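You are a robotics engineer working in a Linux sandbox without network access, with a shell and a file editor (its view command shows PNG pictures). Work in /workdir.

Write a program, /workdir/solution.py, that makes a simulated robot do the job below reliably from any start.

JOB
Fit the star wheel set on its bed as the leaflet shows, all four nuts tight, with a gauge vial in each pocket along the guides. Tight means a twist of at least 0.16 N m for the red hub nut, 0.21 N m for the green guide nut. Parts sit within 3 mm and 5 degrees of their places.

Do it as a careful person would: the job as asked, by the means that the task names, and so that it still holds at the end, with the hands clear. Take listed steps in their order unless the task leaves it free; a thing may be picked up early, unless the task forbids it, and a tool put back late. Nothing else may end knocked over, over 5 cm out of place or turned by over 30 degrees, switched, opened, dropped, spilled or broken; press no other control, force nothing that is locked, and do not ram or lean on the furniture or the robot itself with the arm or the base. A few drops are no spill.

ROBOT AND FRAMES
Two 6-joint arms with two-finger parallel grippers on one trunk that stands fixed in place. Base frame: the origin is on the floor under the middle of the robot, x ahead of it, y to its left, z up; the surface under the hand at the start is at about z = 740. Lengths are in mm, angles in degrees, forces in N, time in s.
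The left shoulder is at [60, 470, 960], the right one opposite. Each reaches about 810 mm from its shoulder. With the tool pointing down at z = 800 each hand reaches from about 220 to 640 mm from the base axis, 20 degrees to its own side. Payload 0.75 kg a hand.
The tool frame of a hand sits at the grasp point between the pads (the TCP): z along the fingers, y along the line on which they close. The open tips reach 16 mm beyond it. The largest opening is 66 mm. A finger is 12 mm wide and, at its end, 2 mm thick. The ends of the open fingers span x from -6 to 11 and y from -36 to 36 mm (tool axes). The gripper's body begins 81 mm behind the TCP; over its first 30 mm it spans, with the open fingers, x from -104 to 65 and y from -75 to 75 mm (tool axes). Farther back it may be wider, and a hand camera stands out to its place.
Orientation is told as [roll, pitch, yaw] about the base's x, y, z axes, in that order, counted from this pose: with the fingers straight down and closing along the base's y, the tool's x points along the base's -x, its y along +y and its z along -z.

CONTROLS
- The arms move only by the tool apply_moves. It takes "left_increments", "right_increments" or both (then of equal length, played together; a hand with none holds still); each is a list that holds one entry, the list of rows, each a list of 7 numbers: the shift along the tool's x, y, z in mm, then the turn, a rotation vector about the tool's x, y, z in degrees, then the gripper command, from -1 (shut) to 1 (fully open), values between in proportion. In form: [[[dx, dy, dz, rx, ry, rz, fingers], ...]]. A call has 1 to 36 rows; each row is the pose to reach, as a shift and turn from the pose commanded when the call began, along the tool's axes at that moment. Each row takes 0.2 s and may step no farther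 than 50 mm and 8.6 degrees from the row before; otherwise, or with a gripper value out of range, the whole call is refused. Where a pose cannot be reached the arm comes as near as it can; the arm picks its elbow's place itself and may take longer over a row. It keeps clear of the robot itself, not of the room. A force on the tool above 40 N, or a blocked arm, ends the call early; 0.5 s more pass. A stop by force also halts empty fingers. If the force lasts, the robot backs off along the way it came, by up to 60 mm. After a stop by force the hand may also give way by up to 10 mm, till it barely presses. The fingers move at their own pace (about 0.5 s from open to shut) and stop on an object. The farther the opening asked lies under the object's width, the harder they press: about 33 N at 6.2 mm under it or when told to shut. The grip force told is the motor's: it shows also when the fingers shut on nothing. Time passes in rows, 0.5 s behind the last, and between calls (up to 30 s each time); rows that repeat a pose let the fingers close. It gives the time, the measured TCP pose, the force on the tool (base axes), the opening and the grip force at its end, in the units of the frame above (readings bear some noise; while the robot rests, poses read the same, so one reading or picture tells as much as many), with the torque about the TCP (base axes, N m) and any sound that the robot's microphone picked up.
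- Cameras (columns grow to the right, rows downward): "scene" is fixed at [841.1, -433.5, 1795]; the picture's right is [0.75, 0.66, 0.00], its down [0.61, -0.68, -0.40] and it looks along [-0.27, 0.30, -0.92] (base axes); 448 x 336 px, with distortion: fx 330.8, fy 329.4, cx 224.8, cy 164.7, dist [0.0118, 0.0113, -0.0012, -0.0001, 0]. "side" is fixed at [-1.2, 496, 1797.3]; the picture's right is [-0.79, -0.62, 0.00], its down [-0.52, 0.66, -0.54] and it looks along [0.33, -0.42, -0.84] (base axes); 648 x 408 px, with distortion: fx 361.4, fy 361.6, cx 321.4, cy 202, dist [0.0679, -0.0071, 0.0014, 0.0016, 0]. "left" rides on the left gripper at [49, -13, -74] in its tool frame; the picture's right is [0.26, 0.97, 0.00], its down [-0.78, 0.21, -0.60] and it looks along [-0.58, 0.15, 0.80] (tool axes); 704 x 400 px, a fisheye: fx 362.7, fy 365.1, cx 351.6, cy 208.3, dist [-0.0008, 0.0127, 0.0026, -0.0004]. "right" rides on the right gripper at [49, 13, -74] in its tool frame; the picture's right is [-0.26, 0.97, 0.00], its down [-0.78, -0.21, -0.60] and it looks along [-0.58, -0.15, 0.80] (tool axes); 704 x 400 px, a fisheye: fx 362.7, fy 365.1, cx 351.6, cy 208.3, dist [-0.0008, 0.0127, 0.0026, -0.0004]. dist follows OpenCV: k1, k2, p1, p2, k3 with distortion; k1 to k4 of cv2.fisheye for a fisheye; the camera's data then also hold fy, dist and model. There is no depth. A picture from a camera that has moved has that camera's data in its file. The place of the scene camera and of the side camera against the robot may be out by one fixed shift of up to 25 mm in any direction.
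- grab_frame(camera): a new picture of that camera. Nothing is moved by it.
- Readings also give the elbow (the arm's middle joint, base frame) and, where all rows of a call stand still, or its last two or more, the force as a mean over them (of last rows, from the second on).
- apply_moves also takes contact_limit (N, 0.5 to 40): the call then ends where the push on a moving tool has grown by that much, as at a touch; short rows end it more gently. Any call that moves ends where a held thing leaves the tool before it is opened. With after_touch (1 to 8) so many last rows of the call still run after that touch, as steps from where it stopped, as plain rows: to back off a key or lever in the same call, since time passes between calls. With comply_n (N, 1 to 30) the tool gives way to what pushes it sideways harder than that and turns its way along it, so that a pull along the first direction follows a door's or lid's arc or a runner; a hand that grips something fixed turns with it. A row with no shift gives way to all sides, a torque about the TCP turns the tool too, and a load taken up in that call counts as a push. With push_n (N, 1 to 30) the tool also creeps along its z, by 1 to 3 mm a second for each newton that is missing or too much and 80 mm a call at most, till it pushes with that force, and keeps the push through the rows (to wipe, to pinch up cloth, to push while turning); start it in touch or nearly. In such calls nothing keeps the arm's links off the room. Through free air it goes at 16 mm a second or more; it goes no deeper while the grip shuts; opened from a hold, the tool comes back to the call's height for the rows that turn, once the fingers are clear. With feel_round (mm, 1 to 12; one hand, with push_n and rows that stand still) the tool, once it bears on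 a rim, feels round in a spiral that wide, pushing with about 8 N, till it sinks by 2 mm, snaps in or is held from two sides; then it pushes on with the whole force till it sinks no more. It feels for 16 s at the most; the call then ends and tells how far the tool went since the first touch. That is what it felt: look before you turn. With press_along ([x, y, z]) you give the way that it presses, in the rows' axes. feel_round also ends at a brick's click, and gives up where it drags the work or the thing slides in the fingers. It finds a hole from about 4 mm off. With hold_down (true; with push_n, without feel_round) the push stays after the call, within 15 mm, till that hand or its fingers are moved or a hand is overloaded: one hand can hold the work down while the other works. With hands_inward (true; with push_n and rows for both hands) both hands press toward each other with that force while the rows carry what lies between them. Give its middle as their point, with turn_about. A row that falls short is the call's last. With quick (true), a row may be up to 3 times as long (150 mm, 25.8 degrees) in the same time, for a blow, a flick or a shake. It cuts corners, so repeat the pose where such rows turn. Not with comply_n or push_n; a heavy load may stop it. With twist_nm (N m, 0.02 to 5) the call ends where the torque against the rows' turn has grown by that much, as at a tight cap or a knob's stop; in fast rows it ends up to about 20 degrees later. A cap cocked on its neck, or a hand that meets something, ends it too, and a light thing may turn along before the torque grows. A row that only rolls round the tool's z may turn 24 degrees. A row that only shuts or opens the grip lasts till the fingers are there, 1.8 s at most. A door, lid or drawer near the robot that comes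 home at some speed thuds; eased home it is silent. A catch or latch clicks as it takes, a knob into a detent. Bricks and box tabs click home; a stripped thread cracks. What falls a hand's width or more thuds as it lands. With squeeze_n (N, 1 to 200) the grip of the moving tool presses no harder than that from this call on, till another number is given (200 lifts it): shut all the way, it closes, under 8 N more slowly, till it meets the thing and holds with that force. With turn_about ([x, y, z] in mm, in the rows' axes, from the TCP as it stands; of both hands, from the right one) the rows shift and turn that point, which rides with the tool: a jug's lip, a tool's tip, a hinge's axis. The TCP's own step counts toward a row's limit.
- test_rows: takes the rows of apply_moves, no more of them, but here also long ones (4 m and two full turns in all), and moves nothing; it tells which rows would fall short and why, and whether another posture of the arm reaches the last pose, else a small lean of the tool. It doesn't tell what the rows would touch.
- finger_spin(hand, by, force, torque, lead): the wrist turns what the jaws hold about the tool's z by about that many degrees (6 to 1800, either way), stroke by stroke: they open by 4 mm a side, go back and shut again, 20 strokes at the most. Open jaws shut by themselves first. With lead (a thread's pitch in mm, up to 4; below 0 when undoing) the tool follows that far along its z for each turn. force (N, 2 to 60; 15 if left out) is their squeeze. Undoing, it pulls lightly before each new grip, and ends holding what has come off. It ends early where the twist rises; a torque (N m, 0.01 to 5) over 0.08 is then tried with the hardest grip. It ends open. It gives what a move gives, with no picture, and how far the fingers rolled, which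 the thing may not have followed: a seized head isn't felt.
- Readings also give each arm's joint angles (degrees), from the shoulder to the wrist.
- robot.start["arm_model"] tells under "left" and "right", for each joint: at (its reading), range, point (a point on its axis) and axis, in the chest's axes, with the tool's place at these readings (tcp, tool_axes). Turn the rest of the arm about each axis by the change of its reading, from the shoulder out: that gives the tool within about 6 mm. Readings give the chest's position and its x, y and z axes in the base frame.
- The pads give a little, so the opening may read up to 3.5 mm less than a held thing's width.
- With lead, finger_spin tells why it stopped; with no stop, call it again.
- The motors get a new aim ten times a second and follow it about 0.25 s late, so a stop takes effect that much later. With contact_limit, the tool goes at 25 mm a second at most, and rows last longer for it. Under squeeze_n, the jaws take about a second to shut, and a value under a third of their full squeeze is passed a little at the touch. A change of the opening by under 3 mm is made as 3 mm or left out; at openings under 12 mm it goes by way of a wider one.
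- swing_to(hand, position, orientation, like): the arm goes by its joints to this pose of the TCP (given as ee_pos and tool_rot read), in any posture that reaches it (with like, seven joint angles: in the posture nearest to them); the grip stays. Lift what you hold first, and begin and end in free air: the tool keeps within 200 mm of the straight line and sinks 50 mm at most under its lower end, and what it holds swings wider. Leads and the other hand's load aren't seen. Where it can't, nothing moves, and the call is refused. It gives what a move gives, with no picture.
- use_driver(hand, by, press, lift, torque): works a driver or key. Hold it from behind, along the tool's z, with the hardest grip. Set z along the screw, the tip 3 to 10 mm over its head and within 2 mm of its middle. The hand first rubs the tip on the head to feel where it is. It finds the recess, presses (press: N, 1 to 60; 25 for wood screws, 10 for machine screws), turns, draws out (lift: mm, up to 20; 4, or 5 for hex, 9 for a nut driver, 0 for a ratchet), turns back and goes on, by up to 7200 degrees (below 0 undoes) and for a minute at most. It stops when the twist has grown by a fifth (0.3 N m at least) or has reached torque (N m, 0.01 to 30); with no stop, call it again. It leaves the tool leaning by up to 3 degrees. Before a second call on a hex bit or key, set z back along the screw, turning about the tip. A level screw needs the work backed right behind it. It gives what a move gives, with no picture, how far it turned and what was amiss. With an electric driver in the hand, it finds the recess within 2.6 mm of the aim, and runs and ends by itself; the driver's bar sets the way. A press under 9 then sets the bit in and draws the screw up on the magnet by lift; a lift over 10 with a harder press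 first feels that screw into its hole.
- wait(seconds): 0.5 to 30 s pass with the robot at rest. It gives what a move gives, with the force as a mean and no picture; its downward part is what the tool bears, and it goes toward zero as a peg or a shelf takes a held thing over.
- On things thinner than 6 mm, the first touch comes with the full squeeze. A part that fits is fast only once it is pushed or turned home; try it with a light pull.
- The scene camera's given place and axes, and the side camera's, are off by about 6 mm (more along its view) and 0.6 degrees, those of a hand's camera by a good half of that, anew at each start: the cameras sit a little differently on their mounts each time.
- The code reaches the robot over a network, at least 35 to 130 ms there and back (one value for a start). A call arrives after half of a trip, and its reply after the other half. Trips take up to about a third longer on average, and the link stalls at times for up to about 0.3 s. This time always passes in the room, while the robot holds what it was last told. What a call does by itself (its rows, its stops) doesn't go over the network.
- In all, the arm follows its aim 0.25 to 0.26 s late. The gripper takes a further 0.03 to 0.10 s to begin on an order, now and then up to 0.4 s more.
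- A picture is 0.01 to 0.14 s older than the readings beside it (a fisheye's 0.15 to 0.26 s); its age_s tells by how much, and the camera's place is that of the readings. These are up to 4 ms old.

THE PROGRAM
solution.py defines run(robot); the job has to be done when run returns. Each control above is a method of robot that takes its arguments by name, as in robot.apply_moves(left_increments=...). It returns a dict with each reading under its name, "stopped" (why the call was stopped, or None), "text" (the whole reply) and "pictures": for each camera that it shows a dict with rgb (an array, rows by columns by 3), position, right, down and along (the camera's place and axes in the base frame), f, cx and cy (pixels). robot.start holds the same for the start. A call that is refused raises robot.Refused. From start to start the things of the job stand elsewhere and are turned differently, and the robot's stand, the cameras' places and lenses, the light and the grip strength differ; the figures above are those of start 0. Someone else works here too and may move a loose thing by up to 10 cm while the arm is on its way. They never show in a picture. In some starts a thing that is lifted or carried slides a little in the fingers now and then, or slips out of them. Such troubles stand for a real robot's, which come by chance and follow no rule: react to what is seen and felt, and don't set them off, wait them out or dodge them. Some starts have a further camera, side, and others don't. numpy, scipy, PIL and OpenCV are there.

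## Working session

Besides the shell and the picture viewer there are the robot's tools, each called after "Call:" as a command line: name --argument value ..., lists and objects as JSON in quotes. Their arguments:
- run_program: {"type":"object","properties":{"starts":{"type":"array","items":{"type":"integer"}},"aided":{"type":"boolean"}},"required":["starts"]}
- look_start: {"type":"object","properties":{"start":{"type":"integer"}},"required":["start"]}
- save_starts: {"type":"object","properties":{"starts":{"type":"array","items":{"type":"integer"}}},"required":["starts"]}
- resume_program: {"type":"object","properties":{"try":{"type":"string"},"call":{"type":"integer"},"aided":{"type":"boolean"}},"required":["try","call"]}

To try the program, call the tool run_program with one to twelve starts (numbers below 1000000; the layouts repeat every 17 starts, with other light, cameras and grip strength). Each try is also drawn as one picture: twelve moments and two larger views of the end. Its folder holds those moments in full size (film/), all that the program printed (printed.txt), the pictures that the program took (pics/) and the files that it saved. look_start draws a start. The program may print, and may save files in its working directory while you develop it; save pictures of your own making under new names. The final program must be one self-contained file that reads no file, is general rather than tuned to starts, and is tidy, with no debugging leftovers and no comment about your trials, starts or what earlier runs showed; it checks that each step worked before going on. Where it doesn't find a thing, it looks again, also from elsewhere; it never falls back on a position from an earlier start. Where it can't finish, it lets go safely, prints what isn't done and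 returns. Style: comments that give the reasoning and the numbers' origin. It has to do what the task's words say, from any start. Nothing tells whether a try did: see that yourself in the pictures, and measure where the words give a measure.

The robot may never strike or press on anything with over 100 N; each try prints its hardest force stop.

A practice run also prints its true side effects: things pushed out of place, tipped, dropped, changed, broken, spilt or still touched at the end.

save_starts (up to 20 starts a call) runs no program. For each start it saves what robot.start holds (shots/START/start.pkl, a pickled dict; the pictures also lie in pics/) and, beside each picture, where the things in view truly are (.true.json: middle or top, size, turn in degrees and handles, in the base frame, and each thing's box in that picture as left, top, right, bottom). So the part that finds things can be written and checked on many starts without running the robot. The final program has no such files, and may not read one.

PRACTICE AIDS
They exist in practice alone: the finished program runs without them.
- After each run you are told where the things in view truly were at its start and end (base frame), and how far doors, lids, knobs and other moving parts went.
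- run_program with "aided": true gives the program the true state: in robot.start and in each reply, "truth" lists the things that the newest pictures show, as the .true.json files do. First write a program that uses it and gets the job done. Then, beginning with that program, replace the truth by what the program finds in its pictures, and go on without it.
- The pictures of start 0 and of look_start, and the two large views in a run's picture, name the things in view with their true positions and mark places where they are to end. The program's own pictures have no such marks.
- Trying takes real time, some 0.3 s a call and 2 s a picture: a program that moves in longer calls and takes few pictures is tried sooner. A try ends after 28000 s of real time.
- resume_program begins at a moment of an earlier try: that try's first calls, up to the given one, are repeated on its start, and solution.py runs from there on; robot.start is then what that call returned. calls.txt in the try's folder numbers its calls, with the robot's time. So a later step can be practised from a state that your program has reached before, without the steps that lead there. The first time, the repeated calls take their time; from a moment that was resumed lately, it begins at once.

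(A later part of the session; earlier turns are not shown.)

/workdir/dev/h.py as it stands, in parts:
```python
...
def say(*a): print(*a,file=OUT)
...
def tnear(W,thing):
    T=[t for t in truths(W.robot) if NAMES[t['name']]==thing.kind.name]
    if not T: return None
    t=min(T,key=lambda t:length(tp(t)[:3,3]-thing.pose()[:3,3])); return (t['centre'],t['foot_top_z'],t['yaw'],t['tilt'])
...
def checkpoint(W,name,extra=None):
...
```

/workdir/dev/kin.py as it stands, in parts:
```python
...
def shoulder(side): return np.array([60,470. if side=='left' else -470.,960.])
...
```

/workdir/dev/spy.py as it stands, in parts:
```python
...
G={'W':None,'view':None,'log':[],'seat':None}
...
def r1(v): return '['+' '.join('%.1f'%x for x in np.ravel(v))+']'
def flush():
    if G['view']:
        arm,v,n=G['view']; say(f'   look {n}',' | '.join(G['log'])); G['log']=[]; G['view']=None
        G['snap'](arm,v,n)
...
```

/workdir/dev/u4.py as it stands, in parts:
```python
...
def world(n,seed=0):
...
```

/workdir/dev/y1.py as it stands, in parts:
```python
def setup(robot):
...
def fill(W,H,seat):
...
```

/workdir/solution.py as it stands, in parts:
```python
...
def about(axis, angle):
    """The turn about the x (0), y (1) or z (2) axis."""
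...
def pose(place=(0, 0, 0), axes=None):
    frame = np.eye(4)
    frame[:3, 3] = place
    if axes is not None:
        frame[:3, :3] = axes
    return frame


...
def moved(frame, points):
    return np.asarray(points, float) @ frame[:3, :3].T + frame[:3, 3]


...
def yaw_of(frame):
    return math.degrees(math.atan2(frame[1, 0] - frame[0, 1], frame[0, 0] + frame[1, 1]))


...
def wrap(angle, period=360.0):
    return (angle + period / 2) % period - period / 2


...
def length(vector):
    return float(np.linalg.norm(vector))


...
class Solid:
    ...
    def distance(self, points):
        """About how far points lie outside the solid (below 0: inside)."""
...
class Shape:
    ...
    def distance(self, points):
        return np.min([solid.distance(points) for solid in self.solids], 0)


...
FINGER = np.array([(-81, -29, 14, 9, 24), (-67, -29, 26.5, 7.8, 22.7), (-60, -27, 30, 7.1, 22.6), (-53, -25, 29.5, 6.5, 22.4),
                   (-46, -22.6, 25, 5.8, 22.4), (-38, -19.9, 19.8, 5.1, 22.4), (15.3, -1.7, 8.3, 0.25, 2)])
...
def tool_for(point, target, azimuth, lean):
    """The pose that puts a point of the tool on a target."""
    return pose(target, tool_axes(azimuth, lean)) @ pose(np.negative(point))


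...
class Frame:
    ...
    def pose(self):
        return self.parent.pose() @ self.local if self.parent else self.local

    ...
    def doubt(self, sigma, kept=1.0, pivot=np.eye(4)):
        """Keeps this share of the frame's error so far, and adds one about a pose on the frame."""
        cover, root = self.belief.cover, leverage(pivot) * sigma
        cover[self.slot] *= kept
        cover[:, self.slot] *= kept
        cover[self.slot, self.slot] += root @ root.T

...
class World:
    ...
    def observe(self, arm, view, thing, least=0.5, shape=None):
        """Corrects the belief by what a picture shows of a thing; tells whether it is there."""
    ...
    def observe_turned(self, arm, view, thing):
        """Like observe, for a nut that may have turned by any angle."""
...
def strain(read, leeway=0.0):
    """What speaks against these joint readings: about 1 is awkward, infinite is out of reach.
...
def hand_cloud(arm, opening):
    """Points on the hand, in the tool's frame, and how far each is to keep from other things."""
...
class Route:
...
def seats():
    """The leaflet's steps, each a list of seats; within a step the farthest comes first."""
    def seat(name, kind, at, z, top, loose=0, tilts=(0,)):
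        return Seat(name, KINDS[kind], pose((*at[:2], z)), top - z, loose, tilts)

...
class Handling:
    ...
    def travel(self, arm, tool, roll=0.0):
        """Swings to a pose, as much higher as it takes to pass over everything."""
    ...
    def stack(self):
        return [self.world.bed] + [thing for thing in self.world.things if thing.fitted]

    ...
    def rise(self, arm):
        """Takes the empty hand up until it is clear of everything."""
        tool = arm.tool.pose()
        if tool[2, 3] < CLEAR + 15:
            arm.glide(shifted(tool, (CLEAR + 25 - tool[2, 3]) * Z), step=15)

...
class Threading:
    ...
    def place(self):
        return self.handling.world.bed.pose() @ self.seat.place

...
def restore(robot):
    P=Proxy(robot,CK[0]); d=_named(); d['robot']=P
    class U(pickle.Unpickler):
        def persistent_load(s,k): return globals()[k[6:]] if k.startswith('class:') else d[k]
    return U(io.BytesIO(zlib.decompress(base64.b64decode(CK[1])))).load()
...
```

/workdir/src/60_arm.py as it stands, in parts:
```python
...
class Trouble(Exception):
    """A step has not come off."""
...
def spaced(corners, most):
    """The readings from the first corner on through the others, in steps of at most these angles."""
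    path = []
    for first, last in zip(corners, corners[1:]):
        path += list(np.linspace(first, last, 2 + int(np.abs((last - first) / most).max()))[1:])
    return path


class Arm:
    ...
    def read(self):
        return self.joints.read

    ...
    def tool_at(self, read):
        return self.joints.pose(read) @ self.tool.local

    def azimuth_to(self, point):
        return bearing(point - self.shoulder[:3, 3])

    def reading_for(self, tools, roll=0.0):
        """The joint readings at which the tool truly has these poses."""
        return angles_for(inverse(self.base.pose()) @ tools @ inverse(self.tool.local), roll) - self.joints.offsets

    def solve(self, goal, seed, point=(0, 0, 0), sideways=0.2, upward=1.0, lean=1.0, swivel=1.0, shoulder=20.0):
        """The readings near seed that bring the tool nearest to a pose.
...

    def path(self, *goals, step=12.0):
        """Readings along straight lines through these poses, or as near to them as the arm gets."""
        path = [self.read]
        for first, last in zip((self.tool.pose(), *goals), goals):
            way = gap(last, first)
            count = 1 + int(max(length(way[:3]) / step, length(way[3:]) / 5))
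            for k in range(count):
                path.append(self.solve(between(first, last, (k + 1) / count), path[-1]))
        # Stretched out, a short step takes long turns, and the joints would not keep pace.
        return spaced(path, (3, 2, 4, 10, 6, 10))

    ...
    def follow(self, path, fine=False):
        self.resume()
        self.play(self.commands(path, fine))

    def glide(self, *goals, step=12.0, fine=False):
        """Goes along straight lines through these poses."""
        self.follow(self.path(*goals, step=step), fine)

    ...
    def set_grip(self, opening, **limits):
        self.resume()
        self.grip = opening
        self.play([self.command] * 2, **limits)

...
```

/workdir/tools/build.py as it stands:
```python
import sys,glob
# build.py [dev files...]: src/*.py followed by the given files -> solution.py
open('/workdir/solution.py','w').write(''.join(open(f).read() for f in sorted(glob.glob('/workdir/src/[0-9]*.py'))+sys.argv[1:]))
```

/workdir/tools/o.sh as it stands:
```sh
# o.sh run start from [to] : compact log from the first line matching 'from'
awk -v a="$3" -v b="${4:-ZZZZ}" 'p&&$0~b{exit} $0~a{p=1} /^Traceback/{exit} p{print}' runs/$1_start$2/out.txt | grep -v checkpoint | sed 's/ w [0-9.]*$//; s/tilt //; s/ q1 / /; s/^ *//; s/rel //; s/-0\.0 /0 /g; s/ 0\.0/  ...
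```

```bash
cd /workdir && python - <<'EOF'
import re
s=open('src/60_arm.py').read()
s=s.replace('''    def path(self, *goals, step=12.0):
        """Readings along straight lines through these poses, or as near to them as the arm gets."""
        path = [self.read]
        for first, last in zip((self.tool.pose(), *goals), goals):''','''    def path(self, *goals, step=12.0, start=None):
        """Readings along straight lines through these poses, or as near to them as the arm gets."""
        path = [self.read if start is None else start]
        for first, last in zip((self.tool_at(path[0]), *goals), goals):''')
open('src/60_arm.py','w').write(s)
EOF
cat > src/94_tightening.py <<'EOF'


class Tightening:
    """Runs a nut down and tightens it, by drawing the right finger back along its side.

    No wrist gets over the bed to spin a nut, and at the middle post the fingertips barely reach
    the nut's axis.  But the waist is soft: aimed beyond the nut, it presses the finger on steadily.
    """

    GAP = 5.0  # between the nut and each finger as they pass it
    HEIGHT = 18.0  # of the fingertip on the nut, whose lobes stand from 10 to 23 mm
    RUN = 7.5  # how far a nut goes down its thread
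    WAIST = 2700.0  # N mm for each degree that the waist is held back, by the force readings

    def __init__(self, handling, nut, seat):
        self.handling, self.world, self.nut = handling, handling.world, nut
        self.radius = nut.kind.radius
        self.opening = 2 * (self.radius + self.GAP)
        self.tip = np.array([FINGER[-1, 1], -self.opening / 2, FINGER[-1, 0]])  # the finger's foremost corner
        self.back, self.bottom = -self.radius - 4, seat.place[2, 3] - self.RUN
        self.arm = min(self.world.arms, key=lambda arm: length(arm.shoulder[:3, 3] - nut.pose()[:3, 3]))
        self.azimuth = self.arm.azimuth_to(nut.pose()[:3, 3])
        self.lever = length((nut.pose() - self.arm.shoulder)[:2, 3])
        self.far, self.lean = self.stance()

    def height(self):
        """How far the nut has yet to go down."""
        return self.nut.local[2, 3] - self.bottom

    def tool(self, out, up=0.0, aside=0.0, lean=None):
        """The pose with the fingertips so far beyond the nut's axis; the nearer, the steeper."""
        spot = self.nut.pose()[:3, 3] + about(2, self.azimuth) @ (out, aside - self.opening / 2, self.HEIGHT + up)
        return tool_for(self.tip, spot, self.azimuth, (lean or self.lean) + 0.25 * out - 0.15 * max(up, 0))

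    def stance(self):
        """How far out the strokes begin, and the hand's lean: the longer a stroke, the better."""
        arm, clutter, cloud = self.arm, self.world.clutter(self.nut), hand_cloud(self.arm, self.opening)
        down = -self.height()

        def price(far, lean):
            # The shoulder may stick 1.5 degrees short of its end.
            reads = arm.reading_for(np.array([self.tool(far, down, 0, lean), self.tool(self.back, 45, 0, lean)])) + (0, 1.5, 0, 0, 0, 0)
            return strain(reads) @ (0.5, 0.2) - 0.6 * far if reads[:, 4].min() > 8 else np.inf

        def crowding(far, lean):
            return clutter.crowding(cloud, [self.tool(out, down, aside, lean) for out, aside in ((far, 0), (far, 8), (self.back, 0), (self.back, 30))])

        best, least = None, np.inf
        for cost, choice in sorted((price(far, lean), (far, lean)) for far in range(-8, 13) for lean in range(30, 68, 2)):
            if cost < least and cost + crowding(*choice) < least:
                best, least = choice, cost + crowding(*choice)
        if not best:
            raise Trouble(f"no hand gets at the {self.nut.kind.name}")
        return best

    def look(self):
        view = self.arm.look()
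        for thing in self.handling.stack():
            if thing is not self.nut:
                self.world.observe(self.arm, view, thing)
        return self.world.observe_turned(self.arm, view, self.nut)

    def approach(self):
        self.handling.travel(self.arm, self.tool(self.back, 45))
        self.arm.set_grip(self.opening)
        for up in (20, 0):
            self.arm.glide(self.tool(self.back, up), step=6)
            self.look()

    def stroke(self, force, first, last, step):
        """Readings that take the finger out to first, and back to last pressing with this force."""
        arm, home = self.arm, self.arm.solve(self.tool(self.back), self.arm.read)
        bias = np.eye(6)[0] * (force * self.lever / self.WAIST + math.degrees(self.GAP / self.lever))
        out = arm.path(self.tool(first), step=7, start=home)
        pull = arm.path(self.tool(last), step=step, start=out[-1])
        return [home, *out, *spaced([out[-1], out[-1] + bias, out[-1] + bias], 1.5), *(pull + bias), pull[-1] + bias,
                *spaced([pull[-1] + bias, pull[-1]], 1.5), *arm.path(self.tool(self.back), step=7, start=pull[-1])]
EOF
cat > dev/y4.py <<'EOF'

def tr(W,p):
    t=tnear(W,p); return (t[1][0],t[2]) if t else (0,0)
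def where(T):
    arm=T.arm; R=about(2,-T.azimuth)
    return r1(R@(moved(arm.tool.pose(),T.tip)-T.nut.pose()[:3,3]))+' f'+r1(R@arm.force)+' lag %.2f'%((arm.command-arm.read)[0])
def look(T,n=1):
    T.nut.doubt((0,0,.25*n,0,0,0)); ok=T.look(); G['log']=[]; G['view']=None; b=tr(T.world,T.nut)
    return f'{int(ok)} h {T.height():.1f} ye {wrap(yaw_of(T.nut.pose())-b[1]-30,60):.0f}'
def rundown(T,plan):
    W=T.world; total=0
    for k in range(60):
        n,F,step=plan[min(k,len(plan)-1)]; a=tr(W,T.nut); T.arm.follow(T.stroke(F,T.far,T.back,step)*n); s=look(T,n); b=tr(W,T.nut); d=(a[1]-b[1]+10)%360-10; total+=d
        say(f'  b t{W.robot.t:.0f} c{n} F{F} s{step} turned {d:.0f} ({total:.0f}) {b} {s}',where(T))
        if abs(d)<3 and k>=len(plan): break
def hard(T,P,end):
    W=T.world; arm=T.arm; out=min(T.far,3); a=tr(W,T.nut)
    path=T.stroke(P,out,end,2); w=np.array(path)[:,0]; on=np.flatnonzero(w>w.max()-.3); cuts=[on[0]-3,on[1]+1,(on[1]+on[-1])//2+1,on[-1]+1,len(path)]; o=[]; i=0
    try:
        for c in cuts: arm.follow(path[i:c]); i=c; o.append(f'{where(T)} {tr(W,T.nut)[1]:.0f}')
    except Trouble as e: o.append('trouble '+str(e)[:100]); arm.glide(T.tool(T.back),step=6)
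    say(f' HARD {P} {end:.0f} phase {wrap(a[1]-T.azimuth,60):.0f} from {a[1]} to {tr(W,T.nut)[1]}',look(T,0)); say('     ',' | '.join(o[1:4]))
def nutjob(W,H,k):
    nut=fill(W,H,seats()[k]); checkpoint(W,f'on{k}')
    T=Tightening(H,nut,seats()[k]); T.approach(); flush(); say('RUB',nut.kind.name,T.far,T.lean,T.arm.reading_for(T.tool(T.far)),tr(W,nut))
    rundown(T,[(2,4,7),(2,6,7),(2,8,7),(2,10,7),(2,6,4),(2,8,4),(2,8,12),(3,8,7)]); checkpoint(W,f'down{k}')
    for P in ((12,16,16,20,20,24,24,28) if k!=11 else (10,14,18,22,26)): hard(T,P,-T.radius*.7)
    H.rise(T.arm)
@guarded
def run(robot):
    W,H=setup(robot)
    for k in (8,):
        try: nutjob(W,H,k)
        except Trouble as e: flush(); say('TROUBLE',e); return
EOF
python tools/build.py dev/h.py dev/x0.py dev/spy.py dev/y1.py dev/y4.py
cat > dev/u6.py <<'EOF'
import sys; sys.path.insert(0,'dev')
src=open('solution.py').read()
import os; os.chdir('/tmp')
for ck in sys.argv[1:]:
    g={'__name__':'sol'}; exec(src+open('/workdir/'+ck).read(),g)
    class R: start={}; Refused=Exception
    W,_=g['restore'](R()); g['G']['W']=W; H=g['Handling'](W); nut=[t for t in W.things if t.fitted][-1]
    import time; t=time.time(); T=g['Tightening'](H,nut,g['seats']()[8]); print(ck,T.far,T.lean,time.time()-t,[T.arm.reading_for(T.tool(*a)) for a in ((T.far,-7.5),(T.back,0),(T.back,45))])
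    W.arms[0].joints.read=T.arm.reading_for(T.tool(T.back)); print(g['np'].array(T.stroke(8,T.far,T.back,7)))
EOF
python dev/u6.py runs/032_start{4,7,2}/ck_on8* 2>&1 | grep -A14 "^runs\|Error" | head -60
```

```text
(no output)
```

```bash
cd /workdir && sed -i "s#^import os; os.chdir('/tmp')#import os; os.chdir('/tmp'); sys.path.insert(0,'/workdir/dev')#" dev/u6.py; python dev/u6.py runs/032_start{4,7,2}/ck_on8* 2>&1 | tail -20
```

```text
Traceback (most recent call last):
  File "/workdir/dev/u6.py", line 8, in <module>
    import time; t=time.time(); T=g['Tightening'](H,nut,g['seats']()[8]); print(ck,T.far,T.lean,time.time()-t,[T.arm.reading_for(T.tool(*a)) for a in ((T.far,-7.5),(T.back,0),(T.back,45))])
                                  ~~~~~~~~~~~~~~~^^^^^^^^^^^^^^^^^^^^^^^
  File "<string>", line 1508, in __init__
  File "<string>", line 1537, in stance
sol.Trouble: no hand gets at the green nut
```

```bash
cd /workdir && cat > dev/ck.py <<'EOF'
import os,sys
_src=open('/workdir/solution.py').read(); os.chdir('/tmp'); exec(compile(_src,'solution.py','exec'))
class _R: start={}; Refused=Exception
def load(ck):
    exec(open('/workdir/'+ck).read(),globals()); W,x=restore(_R()); G['W']=W; return W,Handling(W)
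EOF
cat > dev/u6.py <<'EOF'
exec(open('/workdir/dev/ck.py').read())
Tightening.stance=lambda s:(0,50)
for ck in sys.argv[1:]:
    W,H=load(ck); nut=[t for t in W.things if t.fitted][-1]; T=Tightening(H,nut,seats()[8]); arm=T.arm; print(ck,arm.joints.offsets,T.height())
    cl=W.clutter(nut); cloud=hand_cloud(arm,T.opening); pts,mg=cloud
    for far,lean in ((-8,56),(-8,60),(-8,64),(-4,60),(0,60)):
        o=[]
        for out,aside in ((far, 0), (far, 8), (T.back, 0), (T.back, 30)):
            d=cl.distance(moved(T.tool(out,-7.5,aside,lean),pts))/mg; o.append(f'{d.min():.1f}{pts[d.argmin()].round()}')
        print(far,lean,[arm.reading_for(T.tool(a,b,0,lean))[[1,2,4]].round(1) for a,b in ((far,-7.5),(T.back,0),(T.back,45))],*o)
EOF
python dev/u6.py runs/032_start{4,7,2}/ck_on8* 2>&1 | tail -20
```

```text
runs/032_start4/ck_on8_73.txt [ 0.74 -0.18  0.16 -2.23 -0.37 -0.9 ] 7.722662573821879
-8 56 [array([71.4, 30.5, 24.7]), array([67.4, 35.5, 26.3]), array([nan, nan, nan])] 2.9[ 25. -42. -46.] 6.0[ 25. -42. -46.] 4.1[ 20. -42. -38.] 2.8[ 62.  -6. -72.]
-8 60 [array([69. , 37.8, 15.7]), array([65.2, 42.3, 17.7]), array([67. , 26. , 38.9])] 2.0[ 25. -42. -46.] 5.6[ 25. -42. -46.] 2.7[ 20. -42. -38.] 0.4[ 61. -10. -72.]
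-8 64 [array([67.9, 42.7,  7.9]), array([64.1, 47.2,  9.9]), array([62.7, 37. , 28.3])] 1.9[ 21. -42. -46.] 5.1[ 32.  12. -81.] 2.4[ 16. -42. -38.] 0.3[ 62.  -6. -72.]
-4 60 [array([70.2, 35.9, 15.4]), array([65.2, 42.3, 17.7]), array([67. , 26. , 38.9])] 1.8[ 27. -42. -50.] 5.4[ 27. -42. -50.] 2.7[ 20. -42. -38.] 0.4[ 61. -10. -72.]
0 60 [array([71.6, 33.8, 15.2]), array([65.2, 42.3, 17.7]), array([67. , 26. , 38.9])] 1.8[ 26. -42. -53.] 5.2[ 26. -42. -56.] 2.7[ 20. -42. -38.] 0.4[ 61. -10. -72.]
runs/032_start7/ck_on8_75.txt [-0.65 -0.06 -0.14  1.6  -1.24  0.56] 7.816113587133778
-8 56 [array([72.5, 27.8, 27.1]), array([68.2, 33.5, 28.4]), array([nan, nan, nan])] 2.9[ 25. -42. -46.] 5.9[ 25. -42. -46.] 4.1[ 20. -42. -38.] 3.5[ 60.  -8. -72.]
-8 60 [array([69.7, 36.1, 17.7]), array([65.8, 40.8, 19.5]), array([68.8, 22.1, 41.9])] 1.9[ 25. -42. -46.] 5.5[ 25. -42. -46.] 2.6[ 20. -42. -38.] 0.5[ 60.  -8. -72.]
-8 64 [array([68.4, 41.3,  9.7]), array([64.5, 46. , 11.6]), array([63.4, 35.1, 30.3])] 1.8[ 21. -42. -46.] 5.1[ 32.  12. -81.] 2.3[ 20. -42. -38.] -0.3[ 60.  -8. -72.]
-4 60 [array([71. , 34. , 17.4]), array([65.8, 40.8, 19.5]), array([68.8, 22.1, 41.9])] 1.7[ 27. -42. -50.] 5.3[ 27. -42. -50.] 2.6[ 20. -42. -38.] 0.5[ 60.  -8. -72.]
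0 60 [array([72.5, 31.6, 17.3]), array([65.8, 40.8, 19.5]), array([68.8, 22.1, 41.9])] 1.7[ 26. -42. -53.] 5.1[ 26. -42. -56.] 2.6[ 20. -42. -38.] 0.5[ 60.  -8. -72.]
runs/032_start2/ck_on8_62.txt [-0.46 -0.07  0.03  2.71  1.74  4.24] 7.79413346326286
-8 56 [array([67.7, 37.6, 19. ]), array([64.3, 41.4, 21.3]), array([69.5, 18.5, 45.7])] 2.9[ 25. -42. -46.] 6.0[ 25. -42. -46.] 4.1[ 20. -42. -38.] 4.6[ 57.  -4. -73.]
-8 60 [array([66.1, 43.4, 10.9]), array([62.6, 47.2, 13.2]), array([62.6, 34.5, 32.7])] 1.9[ 25. -42. -46.] 5.6[ 25. -42. -46.] 2.7[ 20. -42. -38.] 1.6[ 57.  -4. -73.]
-8 64 [array([65.3, 47.6,  3.4]), array([61.8, 51.5,  5.7]), array([59.6, 42.7, 23.5])] 1.8[ 21. -42. -46.] 5.1[ 32.  12. -81.] 2.3[ 20. -42. -38.] -0.7[ 56.  -8. -73.]
-4 60 [array([67.1, 41.8, 10.3]), array([62.6, 47.2, 13.2]), array([62.6, 34.5, 32.7])] 1.8[ 27. -42. -50.] 5.4[ 27. -42. -50.] 2.7[ 20. -42. -38.] 1.6[ 57.  -4. -73.]
0 60 [array([68.3, 40.1,  9.9]), array([62.6, 47.2, 13.2]), array([62.6, 34.5, 32.7])] 1.7[ 26. -42. -53.] 5.1[ 26. -42. -56.] 2.7[ 20. -42. -38.] 1.6[ 57.  -4. -73.]
```

```bash
cd /workdir && cat > src/94_tightening.py <<'EOF'


class Tightening:
    """Runs a nut down and tightens it, by drawing the right finger back along its side.

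    No wrist gets over the bed to spin a nut, and at the middle post the fingertips barely reach
    the nut's axis.  But the waist is soft: aimed beyond the nut, it presses the finger on steadily.
    """

    GAP = 5.0  # between the nut and each finger as they pass it
    HEIGHT = 20.5  # of the fingertip on the nut, whose lobes stand from 10 to 23 mm
    RUN = 7.5  # how far a nut goes down its thread
    WAIST = 2700.0  # N mm for each degree that the waist is held back, by the force readings

    def __init__(self, handling, nut, seat):
        self.handling, self.world, self.nut = handling, handling.world, nut
        self.radius = nut.kind.radius
        self.opening = 2 * (self.radius + self.GAP)
        self.tip = np.array([FINGER[-1, 1], -self.opening / 2, FINGER[-1, 0]])  # the finger's foremost corner
        self.back, self.bottom = -self.radius - 3.5, seat.place[2, 3] - self.RUN
        self.arm = min(self.world.arms, key=lambda arm: length(arm.shoulder[:3, 3] - nut.pose()[:3, 3]))
        self.azimuth = self.arm.azimuth_to(nut.pose()[:3, 3])
        self.lever = length((nut.pose() - self.arm.shoulder)[:2, 3])
        self.far, self.lean = self.stance()

    def height(self):
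        """How far the nut has yet to go down."""
        return self.nut.local[2, 3] - self.bottom

    def tool(self, out, up=0.0, aside=0.0, stance=None):
        """The pose with the fingertips so far beyond the nut's axis.

        Drawn back, the hand stands steeper, which lifts its camera over the next post.
        """
        far, lean = stance or (self.far, self.lean)
        spot = self.nut.pose()[:3, 3] + about(2, self.azimuth) @ (out, aside - self.opening / 2, self.HEIGHT + up)
        return tool_for(self.tip, spot, self.azimuth, np.interp(out, (self.back, far), (lean - 7, lean)))

    def stance(self):
        """How far out the strokes begin, and the hand's lean there: the longer a stroke, the better."""
        arm, clutter, cloud = self.arm, self.world.clutter(self.nut), hand_cloud(self.arm, self.opening)
        down = -self.height()

        def price(stance):
            # The shoulder may stick 1.5 degrees short of its end.
            reads = arm.reading_for(np.array([self.tool(out, down, 0, stance) for out in (stance[0], self.back)])) + (0, 1.5, 0, 0, 0, 0)
            return 0.3 * strain(reads).sum() - 0.8 * stance[0] if reads[:, 4].min() > 8 else np.inf

        def crowding(stance):
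            return clutter.crowding(cloud, [self.tool(out, down, aside, stance) for out, aside in
                                            ((stance[0], 0), (stance[0], 8), (self.back, 0), (self.back, 18), (self.back, 35))])

        best, least = None, np.inf
        for cost, stance in sorted((price((far, lean)), (far, lean)) for far in range(-11, 13) for lean in range(36, 68)):
            if cost < least and cost + crowding(stance) < least:
                best, least = stance, cost + crowding(stance)
        if not best:
            raise Trouble(f"no hand gets at the {self.nut.kind.name}")
        return best

    def offset(self):
        """Of the fingertip from the nut's foot: outward, to the left and up."""
        return about(2, -self.azimuth) @ (moved(self.arm.tool.pose(), self.tip) - self.nut.pose()[:3, 3])

    def look(self):
        view = self.arm.look()
        for thing in self.handling.stack():
            if thing is not self.nut:
                self.world.observe(self.arm, view, thing)
        return self.world.observe_turned(self.arm, view, self.nut)

    def approach(self):
        self.handling.travel(self.arm, self.tool(self.back - 25, 40))
        self.arm.set_grip(self.opening)
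        for goal in (self.tool(self.back - 10, 18), self.tool(self.back)):
            self.arm.glide(goal, step=6)
            self.look()

    def pull(self, start, force, last, step):
        """Readings that press the finger on with this force, draw it back to last, and take it away."""
        bias = np.eye(6)[0] * (force * self.lever / self.WAIST + math.degrees(self.GAP / self.lever))
        line = self.arm.path(self.tool(last), step=step, start=start)
        return [*spaced([start, start + bias, start + bias], 1.5), *(line + bias), line[-1] + bias,
                *spaced([line[-1] + bias, line[-1]], 1.5), *self.arm.path(self.tool(self.back), step=7, start=line[-1])]

    def rub(self, strokes, force, step):
        out = self.arm.path(self.tool(self.far), step=7)
        self.arm.follow((out + self.pull(out[-1], force, self.back, step)) * strokes)

    def reach(self):
        """Takes the finger as far along the nut as the shoulder will go, at the right height."""
        arm = self.arm
        goal = self.tool(min(self.far + 4, 2))
        arm.glide(goal, step=5)
        for _ in range(4):
            if abs(self.offset()[2] - self.HEIGHT) < 1.5:
                return
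            arm.follow([arm.solve(goal, arm.read, self.tip, sideways=2, upward=0.1, lean=0.3, shoulder=0.002)], fine=True)
EOF
cat > dev/y4.py <<'EOF'

def tr(W,p):
    t=tnear(W,p); return (t[1][0],t[2]) if t else (0,0)
def where(T):
    arm=T.arm; R=about(2,-T.azimuth)
    return r1(T.offset())+' f'+r1(R@arm.force)+' lag %.1f'%((arm.command-arm.read)[0])
def look(T,n=1):
    T.nut.doubt((0,0,.25*n,0,0,0)); ok=T.look(); G['log']=[]; G['view']=None; b=tr(T.world,T.nut)
    return f'{int(ok)} h {T.height():.1f} ye {wrap(yaw_of(T.nut.pose())-b[1]-30,60):.0f}'
def rundown(T,plan):
    W=T.world; total=0
    for k in range(60):
        n,F,step=plan[min(k,len(plan)-1)]; a=tr(W,T.nut); T.rub(n,F,step); s=look(T,n); b=tr(W,T.nut); d=(a[1]-b[1]+10)%360-10; total+=d
        say(f'  b t{W.robot.t:.0f} c{n} F{F} s{step} turned {d:.0f} ({total:.0f}) {b} {s}',r1(T.offset()))
        if abs(d)<3 and k>=len(plan): break
def hard(T,P,end):
    W=T.world; arm=T.arm; a=tr(W,T.nut); T.reach(); o=[where(T)+' q'+r1(arm.read[[1,4]])]
    path=T.pull(arm.read,P,end,2); w=np.array(path)[:,0]; on=np.flatnonzero(w>w.max()-.3); cuts=[on[1]+1,on[-1]+1,len(path)]; i=0
    try:
        for c in cuts: arm.follow(path[i:c]); i=c; o.append(f'{where(T)} {tr(W,T.nut)[1]:.0f}')
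    except Trouble as e: o.append('trouble '+str(e)[:100]); arm.glide(T.tool(T.back),step=6)
    say(f' HARD {P} {end:.0f} phase {wrap(a[1]-T.azimuth,60):.0f} from {a[1]} to {tr(W,T.nut)[1]}',look(T,0)); say('     ',' | '.join(o[:3]))
def nutjob(W,H,k):
    nut=fill(W,H,seats()[k]); checkpoint(W,f'on{k}')
    T=Tightening(H,nut,seats()[k]); T.approach(); flush(); say('RUB',nut.kind.name,T.far,T.lean,T.arm.reading_for(T.tool(T.far)),tr(W,nut))
    rundown(T,[(2,4,7),(2,6,7),(2,8,7),(2,10,7),(2,6,3),(2,8,3),(2,8,12),(3,8,5)]); checkpoint(W,f'down{k}')
    for P in ((12,16,16,20,20,24,24,28) if k!=11 else (10,14,18,22,26)): hard(T,P,-T.radius*.75)
    H.rise(T.arm)
@guarded
def run(robot):
    W,H=setup(robot)
    for k in (8,):
        try: nutjob(W,H,k)
        except Trouble as e: flush(); say('TROUBLE',e); return
EOF
python tools/build.py dev/h.py dev/x0.py dev/spy.py dev/y1.py dev/y4.py
cat > dev/u6.py <<'EOF'
exec(open('/workdir/dev/ck.py').read())
for ck in sys.argv[1:]:
    W,H=load(ck); nut=[t for t in W.things if t.fitted][-1]; t=time.time(); T=Tightening(H,nut,seats()[8]); arm=T.arm
    print(ck,T.far,T.lean,time.time()-t,[arm.reading_for(T.tool(a,b))[[1,2,4]].round(1) for a,b in ((T.far,-7.5),(T.back,0),(T.back-10,18),(T.back-25,40))])
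EOF
python dev/u6.py runs/032_start{4,7,2}/ck_on8* 2>&1 | tail -20
```

```text
runs/032_start4/ck_on8_73.txt -6 60 0.18136930465698242 [array([68.8, 39.1, 12.7]), array([66.3, 38.2, 23. ]), array([61. , 45.3, 21.2]), array([54.7, 53.5, 19.3])]
runs/032_start7/ck_on8_75.txt -6 62 0.17132019996643066 [array([68.8, 39.9, 10.7]), array([65.8, 40. , 20.6]), array([60.7, 46.9, 18.9]), array([54.4, 54.9, 17.1])]
runs/032_start2/ck_on8_62.txt 2 60 0.16879057884216309 [array([68.7, 38.7, 10.9]), array([63.4, 43.8, 18.2]), array([58.5, 49.9, 16.9]), array([52.6, 57.3, 15.4])]
```

Call:
run_program --starts '[4,2,7]' --aided true

```text
start 4: the program ran to its end; ended at 355 s after 184 calls; force stops 0; side effects: none; picture: runs/033_start4/film.png
truly, at the start (base frame, mm): shaft collar middle [458.0, 223.0, 746.0], turned 94.0 degrees; star wheel middle [701.0, -238.0, 751.0], turned -97.0 degrees; curved guide middle [519.0, 360.0, 745.0], turned -9.0 degrees; star wheel middle [584.0, -287.0, 751.0], turned -133.0 degrees; curved guide middle [713.0, 311.0, 745.0], turned -93.0 degrees; post spacer middle [447.0, -41.0, 746.0], turned 74.0 degrees; post spacer middle [392.0, -329.0, 746.0], turned 3.0 degrees; post spacer middle [455.0, -324.0, 746.0], turned 127.0 degrees; gauge vial middle [611.0, 198.0, 771.0], turned 125.0 degrees; gauge vial middle [392.0, -190.0, 771.0], turned -29.0 degrees; gauge vial middle [506.0, -145.0, 771.0], turned -77.0 degrees; gauge vial middle [478.0, -90.0, 771.0], turned 117.0 degrees; red hub nut middle [358.0, 28.0, 753.0], turned -173.0 degrees; green guide nut middle [542.0, 227.0, 753.0], turned 21.0 degrees; green guide nut middle [334.0, 94.0, 753.0], turned 26.0 degrees; green guide nut middle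 [333.0, 293.0, 753.0], turned -80.0 degrees
truly, at the end (base frame, mm): shaft collar middle [458.0, 223.0, 746.0], turned 94.0 degrees; star wheel middle [701.0, -238.0, 751.0], turned -97.0 degrees; curved guide middle [519.0, 360.0, 745.0], turned -9.0 degrees; star wheel middle [584.0, -287.0, 751.0], turned -133.0 degrees; curved guide middle [713.0, 311.0, 745.0], turned -93.0 degrees; post spacer middle [447.0, -41.0, 746.0], turned 74.0 degrees; post spacer middle [392.0, -329.0, 746.0], turned 3.0 degrees; post spacer middle [455.0, -324.0, 746.0], turned 127.0 degrees; gauge vial middle [611.0, 198.0, 771.0], turned 125.0 degrees; gauge vial middle [392.0, -190.0, 771.0], turned -29.0 degrees; gauge vial middle [506.0, -145.0, 771.0], turned -77.0 degrees; gauge vial middle [478.0, -90.0, 771.0], turned 117.0 degrees; red hub nut middle [358.0, 28.0, 753.0], turned -173.0 degrees; green guide nut middle [702.0, 30.0, 809.0], turned 45.0 degrees; green guide nut middle [334.0, 94.0, 753.0], turned 26.0 degrees; green guide nut middle [333.0, 293.0, 753.0], turned -80.0 degrees

start 2: the program ran to its end; ended at 394 s after 197 calls; force stops 0; side effects: none; picture: runs/033_start2/film.png
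truly, at the start (base frame, mm): shaft collar middle [372.0, -394.0, 746.0], turned 147.0 degrees; star wheel middle [702.0, -208.0, 751.0], turned -75.0 degrees; curved guide middle [572.0, 274.0, 745.0], turned -92.0 degrees; star wheel middle [672.0, -354.0, 751.0], turned -141.0 degrees; curved guide middle [725.0, 305.0, 745.0], turned -89.0 degrees; post spacer middle [560.0, -148.0, 746.0], turned -178.0 degrees; post spacer middle [474.0, -159.0, 746.0], turned 88.0 degrees; post spacer middle [514.0, -270.0, 746.0], turned 13.0 degrees; gauge vial middle [520.0, -207.0, 771.0], turned -124.0 degrees; gauge vial middle [353.0, 273.0, 771.0], turned 54.0 degrees; gauge vial middle [387.0, -216.0, 771.0], turned -93.0 degrees; gauge vial middle [516.0, -435.0, 771.0], turned 109.0 degrees; red hub nut middle [382.0, 88.0, 753.0], turned -94.0 degrees; green guide nut middle [405.0, 445.0, 753.0], turned -54.0 degrees; green guide nut middle [468.0, 64.0, 753.0], turned -7.0 degrees; green guide nut middle [349.0, 193.0, 753.0], turned -72.0 degrees
truly, at the end (base frame, mm): shaft collar middle [372.0, -394.0, 746.0], turned 147.0 degrees; star wheel middle [702.0, -208.0, 751.0], turned -75.0 degrees; curved guide middle [572.0, 274.0, 745.0], turned -92.0 degrees; star wheel middle [672.0, -354.0, 751.0], turned -141.0 degrees; curved guide middle [725.0, 305.0, 745.0], turned -89.0 degrees; post spacer middle [560.0, -148.0, 746.0], turned -178.0 degrees; post spacer middle [474.0, -159.0, 746.0], turned 88.0 degrees; post spacer middle [514.0, -270.0, 746.0], turned 13.0 degrees; gauge vial middle [520.0, -207.0, 771.0], turned -124.0 degrees; gauge vial middle [353.0, 273.0, 771.0], turned 54.0 degrees; gauge vial middle [387.0, -216.0, 771.0], turned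 -93.0 degrees; gauge vial middle [516.0, -435.0, 771.0], turned 109.0 degrees; red hub nut middle [382.0, 88.0, 753.0], turned -94.0 degrees; green guide nut middle [405.0, 445.0, 753.0], turned -54.0 degrees; green guide nut middle [701.0, 30.0, 809.0], turned 34.0 degrees; green guide nut middle [349.0, 193.0, 753.0], turned -72.0 degrees

start 7: the program ran to its end; ended at 342 s after 182 calls; force stops 0; side effects: none; picture: runs/033_start7/film.png
truly, at the start (base frame, mm): shaft collar middle [338.0, 1.0, 746.0], turned 160.0 degrees; star wheel middle [715.0, -194.0, 751.0], turned -81.0 degrees; curved guide middle [526.0, 341.0, 745.0], turned 99.0 degrees; star wheel middle [649.0, -383.0, 751.0], turned -4.0 degrees; curved guide middle [723.0, 291.0, 745.0], turned -97.0 degrees; post spacer middle [498.0, -422.0, 746.0], turned 154.0 degrees; post spacer middle [615.0, -116.0, 746.0], turned 81.0 degrees; post spacer middle [478.0, -348.0, 746.0], turned 173.0 degrees; gauge vial middle [451.0, 43.0, 771.0], turned 79.0 degrees; gauge vial middle [426.0, -14.0, 771.0], turned 176.0 degrees; gauge vial middle [457.0, 119.0, 771.0], turned -49.0 degrees; gauge vial middle [553.0, -265.0, 771.0], turned -168.0 degrees; red hub nut middle [521.0, -172.0, 753.0], turned -59.0 degrees; green guide nut middle [382.0, 103.0, 753.0], turned 92.0 degrees; green guide nut middle [291.0, 157.0, 753.0], turned 118.0 degrees; green guide nut middle [392.0, 247.0, 753.0], turned 95.0 degrees
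truly, at the end (base frame, mm): shaft collar middle [338.0, 1.0, 746.0], turned 160.0 degrees; star wheel middle [715.0, -194.0, 751.0], turned -81.0 degrees; curved guide middle [526.0, 341.0, 745.0], turned 99.0 degrees; star wheel middle [649.0, -383.0, 751.0], turned -4.0 degrees; curved guide middle [723.0, 291.0, 745.0], turned -97.0 degrees; post spacer middle [498.0, -422.0, 746.0], turned 154.0 degrees; post spacer middle [615.0, -116.0, 746.0], turned 81.0 degrees; post spacer middle [478.0, -348.0, 746.0], turned 173.0 degrees; gauge vial middle [451.0, 43.0, 771.0], turned 79.0 degrees; gauge vial middle [426.0, -14.0, 771.0], turned 176.0 degrees; gauge vial middle [457.0, 119.0, 771.0], turned -49.0 degrees; gauge vial middle [553.0, -265.0, 771.0], turned -168.0 degrees; red hub nut middle [521.0, -172.0, 753.0], turned -59.0 degrees; green guide nut middle [701.0, 30.0, 809.0], turned 166.0 degrees; green guide nut middle [291.0, 157.0, 753.0], turned 118.0 degrees; green guide nut middle [392.0, 247.0, 753.0], turned 95.0 degrees
```

```bash
cd /workdir; for s in 4 7 2; do echo == $s; sh tools/o.sh 033 $s ^RUB | grep -v "^look\|^n[0-9]\|^>" | cut -c1-190 | awk '/^b t/{n++; if(n>9&&n%4) next} {print}' | head -42; done
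```

```text
== 4
RUB green nut -6 60 [-35.35  67.39  40.38   4.06  12.62  -0.69] (803.0, 26.0)
b t94 c2 F4 s7 turned 23 (23) (803.0, 3.0) 1 h 7.5 ye 4 [-16.3 -20.5 29.1]
b t102 c2 F6 s7 turned 30 (53) (803.0, -27.0) 1 h 7.5 ye 3 [-16.4 -20.8 27.1]
b t110 c2 F8 s7 turned 68 (121) (803.0, -95.0) 1 h 7.0 ye 1 [-16.3 -20.6 28.6]
b t119 c2 F10 s7 turned 132 (253) (803.0, 133.0) 1 h 6.5 ye 4 [-16.9 -20.6 28.4]
b t127 c2 F6 s3 turned 36 (289) (802.0, 97.0) 1 h 6.4 ye 1 [-17.2 -20.0 27.3]
b t135 c2 F8 s3 turned 88 (377) (802.0, 9.0) 1 h 6.1 ye -1 [-16.3 -20.3 29.2]
b t143 c2 F8 s12 turned 104 (481) (802.0, -95.0) 1 h 5.8 ye 0 [-16.5 -21.2 28.2]
b t156 c3 F8 s5 turned 193 (674) (801.0, 72.0) 1 h 5.1 ye -2 [-17.1 -20.9 27.5]
b t168 c3 F8 s5 turned 174 (848) (801.0, -102.0) 1 h 4.4 ye 4 [-16.7 -20.6 27.6]
b t205 c3 F8 s5 turned 184 (1393) (799.0, 73.0) 1 h 2.6 ye 4 [-17.7 -20.1 27.5]
b t254 c3 F8 s5 turned 184 (2046) (796.0, 140.0) 1 h 0.7 ye 2 [-16.5 -20.4 28.5]
HARD 12 -11 phase 25 from 51.0 to 49.0 1 h 0.1 ye -5
[-2.1 -18.6 19.8] f[-9.2 0.3 2.1] lag 0.2 q[69.8 13.5] | [-0.6 -13.4 20.6] f[-14.3 -11.6 1.6] lag 3.5 53 | [-10.8 -5.9 21.4] f[8.6 -9.7 -2.7] lag 2.9 50
HARD 16 -11 phase 23 from 49.0 to 48.0 1 h 0.1 ye -2
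[-2.1 -19.6 20.1] f[-8.6 -0.3 2.6] lag 0.1 q[69.8 13.5] | [-1.5 -12.5 21.2] f[-12.1 -12.9 1.8] lag 4.5 49 | [-11.3 -5.9 21.4] f[7.8 -12.8 -2.8] lag 3.7 48
HARD 16 -11 phase 22 from 48.0 to 47.0 1 h 0 ye -11
[-1.9 -19.4 21.2] f[-6.9 0.9 1.2] lag 0.1 q[69.7 13.1] | [-0.8 -12.5 21.6] f[-4.6 -13.8 2.8] lag 4.6 48 | [-11.4 -5.5 21.5] f[8.0 -12.6 -2.2] lag 3.7 47
HARD 20 -11 phase 21 from 47.0 to 47.0 1 h 0 ye -4
[-2.0 -18.8 19.9] f[-9.2 0.7 1.6] lag 0.1 q[69.9 13.9] | [-0.4 -12.6 22.0] f[-10.2 -14.4 1.1] lag 5.8 47 | [-10.8 -5.8 21.5] f[7.4 -12.2 -1.2] lag 4.9 47
HARD 20 -11 phase 21 from 47.0 to 46.0 1 h 0 ye -4
[-2.6 -19.8 20.4] f[-8.4 0.6 2.1] lag 0.2 q[69.6 13.6] | [-1.1 -12.5 20.7] f[-10.7 -14.3 2.8] lag 5.7 47 | [-11.7 -5.0 21.5] f[4.0 -13.0 -2.8] lag 5.2 47
HARD 24 -11 phase 20 from 46.0 to 46.0 1 h 0.1 ye -3
[-2.5 -18.1 19.5] f[-9.4 0.2 2.4] lag 0.1 q[69.7 13.4] | [-0.8 -12.5 21.2] f[-3.8 -15.8 3.0] lag 7.0 46 | [-11.5 -5.6 21.4] f[7.3 -14.2 -2.1] lag 6.0 46
HARD 24 -11 phase 20 from 46.0 to 45.0 1 h 0.1 ye -3
[-3.0 -19.7 19.5] f[-9.8 0.5 1.5] lag 0.1 q[69.5 13.2] | [-2.1 -12.0 19.5] f[-5.5 -15.4 2.7] lag 6.9 46 | [-11.9 -4.8 18.6] f[7.7 -14.2 -3.3] lag 6.0 46
STOP 179 stopped in row 7 (left hand): the arm was blocked (hand on something outside); the commanded pose is now the measured one
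HARD 28 -11 phase 19 from 45.0 to 45.0 1 h 0.1 ye -4
[-2.3 -19.0 19.6] f[-8.1 0.5 2.0] lag 0.1 q[69.8 13.3] | trouble the left arm was stopped: stopped in row 7 (left hand): the arm was blocked (hand on something outsi
== 7
RUB green nut -6 62 [-33.62  67.42  41.21  -1.83  10.74  -0.32] (803.0, 146.0)
b t91 c2 F4 s7 turned 28 (28) (803.0, 118.0) 1 h 7.4 ye -3 [-15.7 -18.7 30.1]
b t99 c2 F6 s7 turned 29 (57) (803.0, 89.0) 1 h 7.4 ye 3 [-16.3 -19.9 28.2]
b t106 c2 F8 s7 turned 139 (196) (803.0, -50.0) 1 h 6.7 ye 5 [-16.9 -20.1 30.5]
b t116 c2 F10 s7 turned 124 (320) (802.0, -174.0) 1 h 6.2 ye 3 [-15.9 -20.5 29.5]
b t125 c2 F6 s3 turned 36 (356) (802.0, 150.0) 1 h 6.1 ye -0 [-15.9 -19.8 29.0]
b t133 c2 F8 s3 turned 141 (497) (802.0, 9.0) 1 h 5.7 ye 0 [-16.6 -19.4 27.9]
b t141 c2 F8 s12 turned 102 (599) (801.0, -93.0) 1 h 5.3 ye 1 [-16.1 -21.5 30.2]
b t154 c3 F8 s5 turned 189 (788) (801.0, 78.0) 1 h 4.9 ye 2 [-16.1 -19.5 30.2]
b t167 c3 F8 s5 turned 177 (965) (800.0, -99.0) 1 h 4.0 ye 3 [-17.2 -21.4 28.8]
b t205 c3 F8 s5 turned 179 (1511) (798.0, 75.0) 1 h 2.2 ye 7 [-16.6 -20.3 28.9]
b t256 c3 F8 s5 turned 89 (2138) (796.0, 168.0) 1 h 0.2 ye -2 [-16.1 -19.6 29.3]
HARD 12 -11 phase 22 from 168.0 to 168.0 1 h 0 ye -4
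[-2.7 -20.1 19.3] f[-10.4 0.4 2.8] lag 0.2 q[69.9 11.9] | [-1.6 -13.5 19.2] f[-16.2 -14.3 3.6] lag 3.5 168 | [-12.9 -5.6 16.9] f[1.7 -9.0 -2.8] lag 2.9 168
HARD 16 -11 phase 22 from 168.0 to 168.0 1 h 0 ye -5
[-1.3 -19.9 19.2] f[-9.8 -0.6 1.9] lag -0.1 q[70.4 12.1] | [-0.3 -14.0 19.6] f[-0.5 -13.2 2.0] lag 4.6 168 | [-11.2 -5.4 20.4] f[7.3 -11.6 -3.1] lag 4.1 168
HARD 16 -11 phase 22 from 168.0 to 166.0 1 h 0 ye -3
[-2.2 -19.4 19.4] f[-9.2 -0.2 1.1] lag -0.1 q[70.0 11.5] | [-1.1 -12.7 19.5] f[-7.0 -16.8 1.0] lag 4.6 168 | [-12.7 -4.3 17.4] f[4.8 -10.9 -3.4] lag 3.6 167
HARD 20 -11 phase 20 from 166.0 to 166.0 1 h 0 ye -4
[-2.4 -19.1 20.5] f[-10.8 -0.9 1.9] lag 0.1 q[69.8 11.8] | [-1.5 -13.1 19.6] f[-11.3 -15.0 1.5] lag 5.8 166 | [-11.6 -5.2 18.5] f[6.1 -11.8 -2.7] lag 4.9 166
HARD 20 -11 phase 20 from 166.0 to 166.0 1 h -0.1 ye -4
[-3.2 -19.4 19.8] f[-10.0 -1.3 2.8] lag 0.1 q[69.7 11.6] | [-2.0 -12.7 19.0] f[-13.3 -15.1 3.1] lag 5.8 166 | [-11.9 -5.2 18.3] f[4.5 -12.4 -1.7] lag 4.9 166
HARD 24 -11 phase 20 from 166.0 to 166.0 1 h -0.1 ye -4
[-1.6 -19.5 20.1] f[-10.2 -0.5 2.3] lag -0.1 q[70.2 12.1] | [-0.5 -13.3 20.8] f[6.1 -14.1 3.5] lag 6.9 166 | [-11.4 -5.5 21.0] f[6.9 -13.4 -2.3] lag 6.4 166
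HARD 24 -11 phase 20 from 166.0 to 166.0 1 h -0.1 ye -2
[-1.5 -19.4 20.3] f[-10.7 0 2.7] lag -0.2 q[70.3 12.3] | [-0.5 -13.0 19.3] f[3.0 -16.1 2.1] lag 7.0 166 | [-11.9 -4.8 18.4] f[4.9 -13.6 -4.2] lag 6.0 166
STOP 177 stopped in row 7 (left hand): the arm was blocked (hand on something outside); the commanded pose is now the measured one
HARD 28 -11 phase 20 from 166.0 to 166.0 1 h -0.1 ye -5
[-3.2 -19.6 20.1] f[-10.3 1.3 2.6] lag -0.1 q[69.5 11.2] | trouble the left arm was stopped: stopped in row 7 (left hand): the arm was blocked (hand on something outsi
== 2
RUB green nut 3 61 [-33.83  67.36  40.75  -0.9    9.03  -5.64] (803.0, 28.0)
b t110 c2 F4 s7 turned 83 (83) (803.0, -55.0) 1 h 7.5 ye 2 [-19.9 -20.8 18.8]
b t119 c2 F6 s7 turned 90 (173) (803.0, -145.0) 1 h 7.0 ye 1 [-19.6 -20.8 19.1]
b t128 c2 F8 s7 turned 123 (296) (802.0, 92.0) 1 h 6.7 ye 2 [-19.7 -20.8 18.8]
b t137 c2 F10 s7 turned 125 (421) (802.0, -33.0) 1 h 6.2 ye -0 [-20.2 -20.5 18.8]
b t148 c2 F6 s3 turned 108 (529) (802.0, -141.0) 1 h 5.7 ye -0 [-19.4 -20.1 19.6]
b t158 c2 F8 s3 turned 131 (660) (801.0, 88.0) 1 h 5.4 ye 5 [-20.0 -20.7 18.8]
b t167 c2 F8 s12 turned 116 (776) (801.0, -28.0) 1 h 4.9 ye 2 [-19.7 -21.6 19.7]
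b t181 c3 F8 s5 turned 178 (954) (800.0, 154.0) 1 h 4.3 ye -0 [-19.4 -21.2 19.1]
b t195 c3 F8 s5 turned 182 (1136) (800.0, -28.0) 1 h 3.6 ye -3 [-19.8 -21.0 19.5]
b t236 c3 F8 s5 turned 181 (1678) (798.0, 150.0) 1 h 1.7 ye 0 [-20.0 -20.0 18.8]
b t290 c3 F8 s5 turned 8 (2148) (796.0, 40.0) 1 h 0.1 ye -4 [-20.5 -21.1 17.8]
HARD 12 -11 phase 8 from 34.0 to 34.0 1 h 0 ye -6
[2.0 -19.0 20.4] f[-9.5 -0.1 3.6] lag 0.1 q[68.0 8.5] | [2.5 -12.7 20.6] f[-17.5 -11.8 2.4] lag 3.5 34 | [-12.0 -5.0 20.5] f[7.1 -8.4 -2.1] lag 2.5 34
HARD 16 -11 phase 8 from 34.0 to 34.0 1 h 0 ye -3
[1.9 -19.0 20.9] f[-10.0 0.1 2.5] lag 0.2 q[67.9 8.6] | [2.7 -12.0 21.2] f[-3.9 -13.1 1.7] lag 4.6 34 | [-12.1 -3.7 20.6] f[1.7 -11.5 -0.9] lag 3.9 34
HARD 16 -11 phase 8 from 34.0 to 34.0 1 h 0 ye -3
[1.6 -20.0 21.2] f[-9.8 -0.3 1.7] lag 0.2 q[67.8 8.5] | [2.6 -10.9 21.6] f[-11.1 -15.0 3.1] lag 4.5 34 | [-11.4 -3.7 20.9] f[4.3 -11.7 -0.9] lag 3.9 34
HARD 20 -11 phase 8 from 34.0 to 34.0 1 h 0 ye -3
[2.1 -19.6 21.4] f[-11.1 -0.1 2.3] lag 0.2 q[67.9 8.8] | [3.4 -10.9 22.1] f[-9.4 -13.8 2.5] lag 5.6 34 | [-10.7 -4.8 20.8] f[4.8 -11.9 -1.0] lag 5.1 34
HARD 20 -11 phase 8 from 34.0 to 34.0 1 h 0 ye 2
[1.2 -19.5 21.0] f[-11.3 -1.8 3.1] lag 0.1 q[67.6 8.4] | [2.7 -10.8 22.5] f[-14.8 -14.1 2.3] lag 5.7 34 | [-11.9 -3.4 20.9] f[4.6 -11.4 -1.0] lag 4.6 34
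HARD 24 -11 phase 8 from 34.0 to 34.0 1 h 0 ye -5
[1.8 -18.8 20.1] f[-9.4 0.1 2.5] lag 0.2 q[67.9 8.2] | [2.3 -11.1 20.8] f[-16.4 -14.9 3.8] lag 6.7 34 | [-11.8 -4.2 20.9] f[-0.8 -13.2 -0.5] lag 6.2 34
HARD 24 -11 phase 8 from 34.0 to 34.0 1 h 0 ye -1
[2.3 -19.6 20.6] f[-10.6 -0.6 2.3] lag 0.1 q[68.0 8.9] | [3.2 -11.3 21.5] f[-11.3 -13.8 4.0] lag 6.8 34 | [-11.4 -3.9 20.4] f[2.7 -13.0 -2.1] lag 5.9 34
STOP 192 stopped in row 7 (left hand): the arm was blocked (hand on something outside); the commanded pose is now the measured one
HARD 28 -11 phase 8 from 34.0 to 34.0 1 h 0 ye 2
[2.1 -20.0 21.2] f[-10.3 -0.9 2.5] lag 0.1 q[68.0 8.9] | trouble the left arm was stopped: stopped in row 7 (left hand): the arm was blocked (hand on something outsi
```

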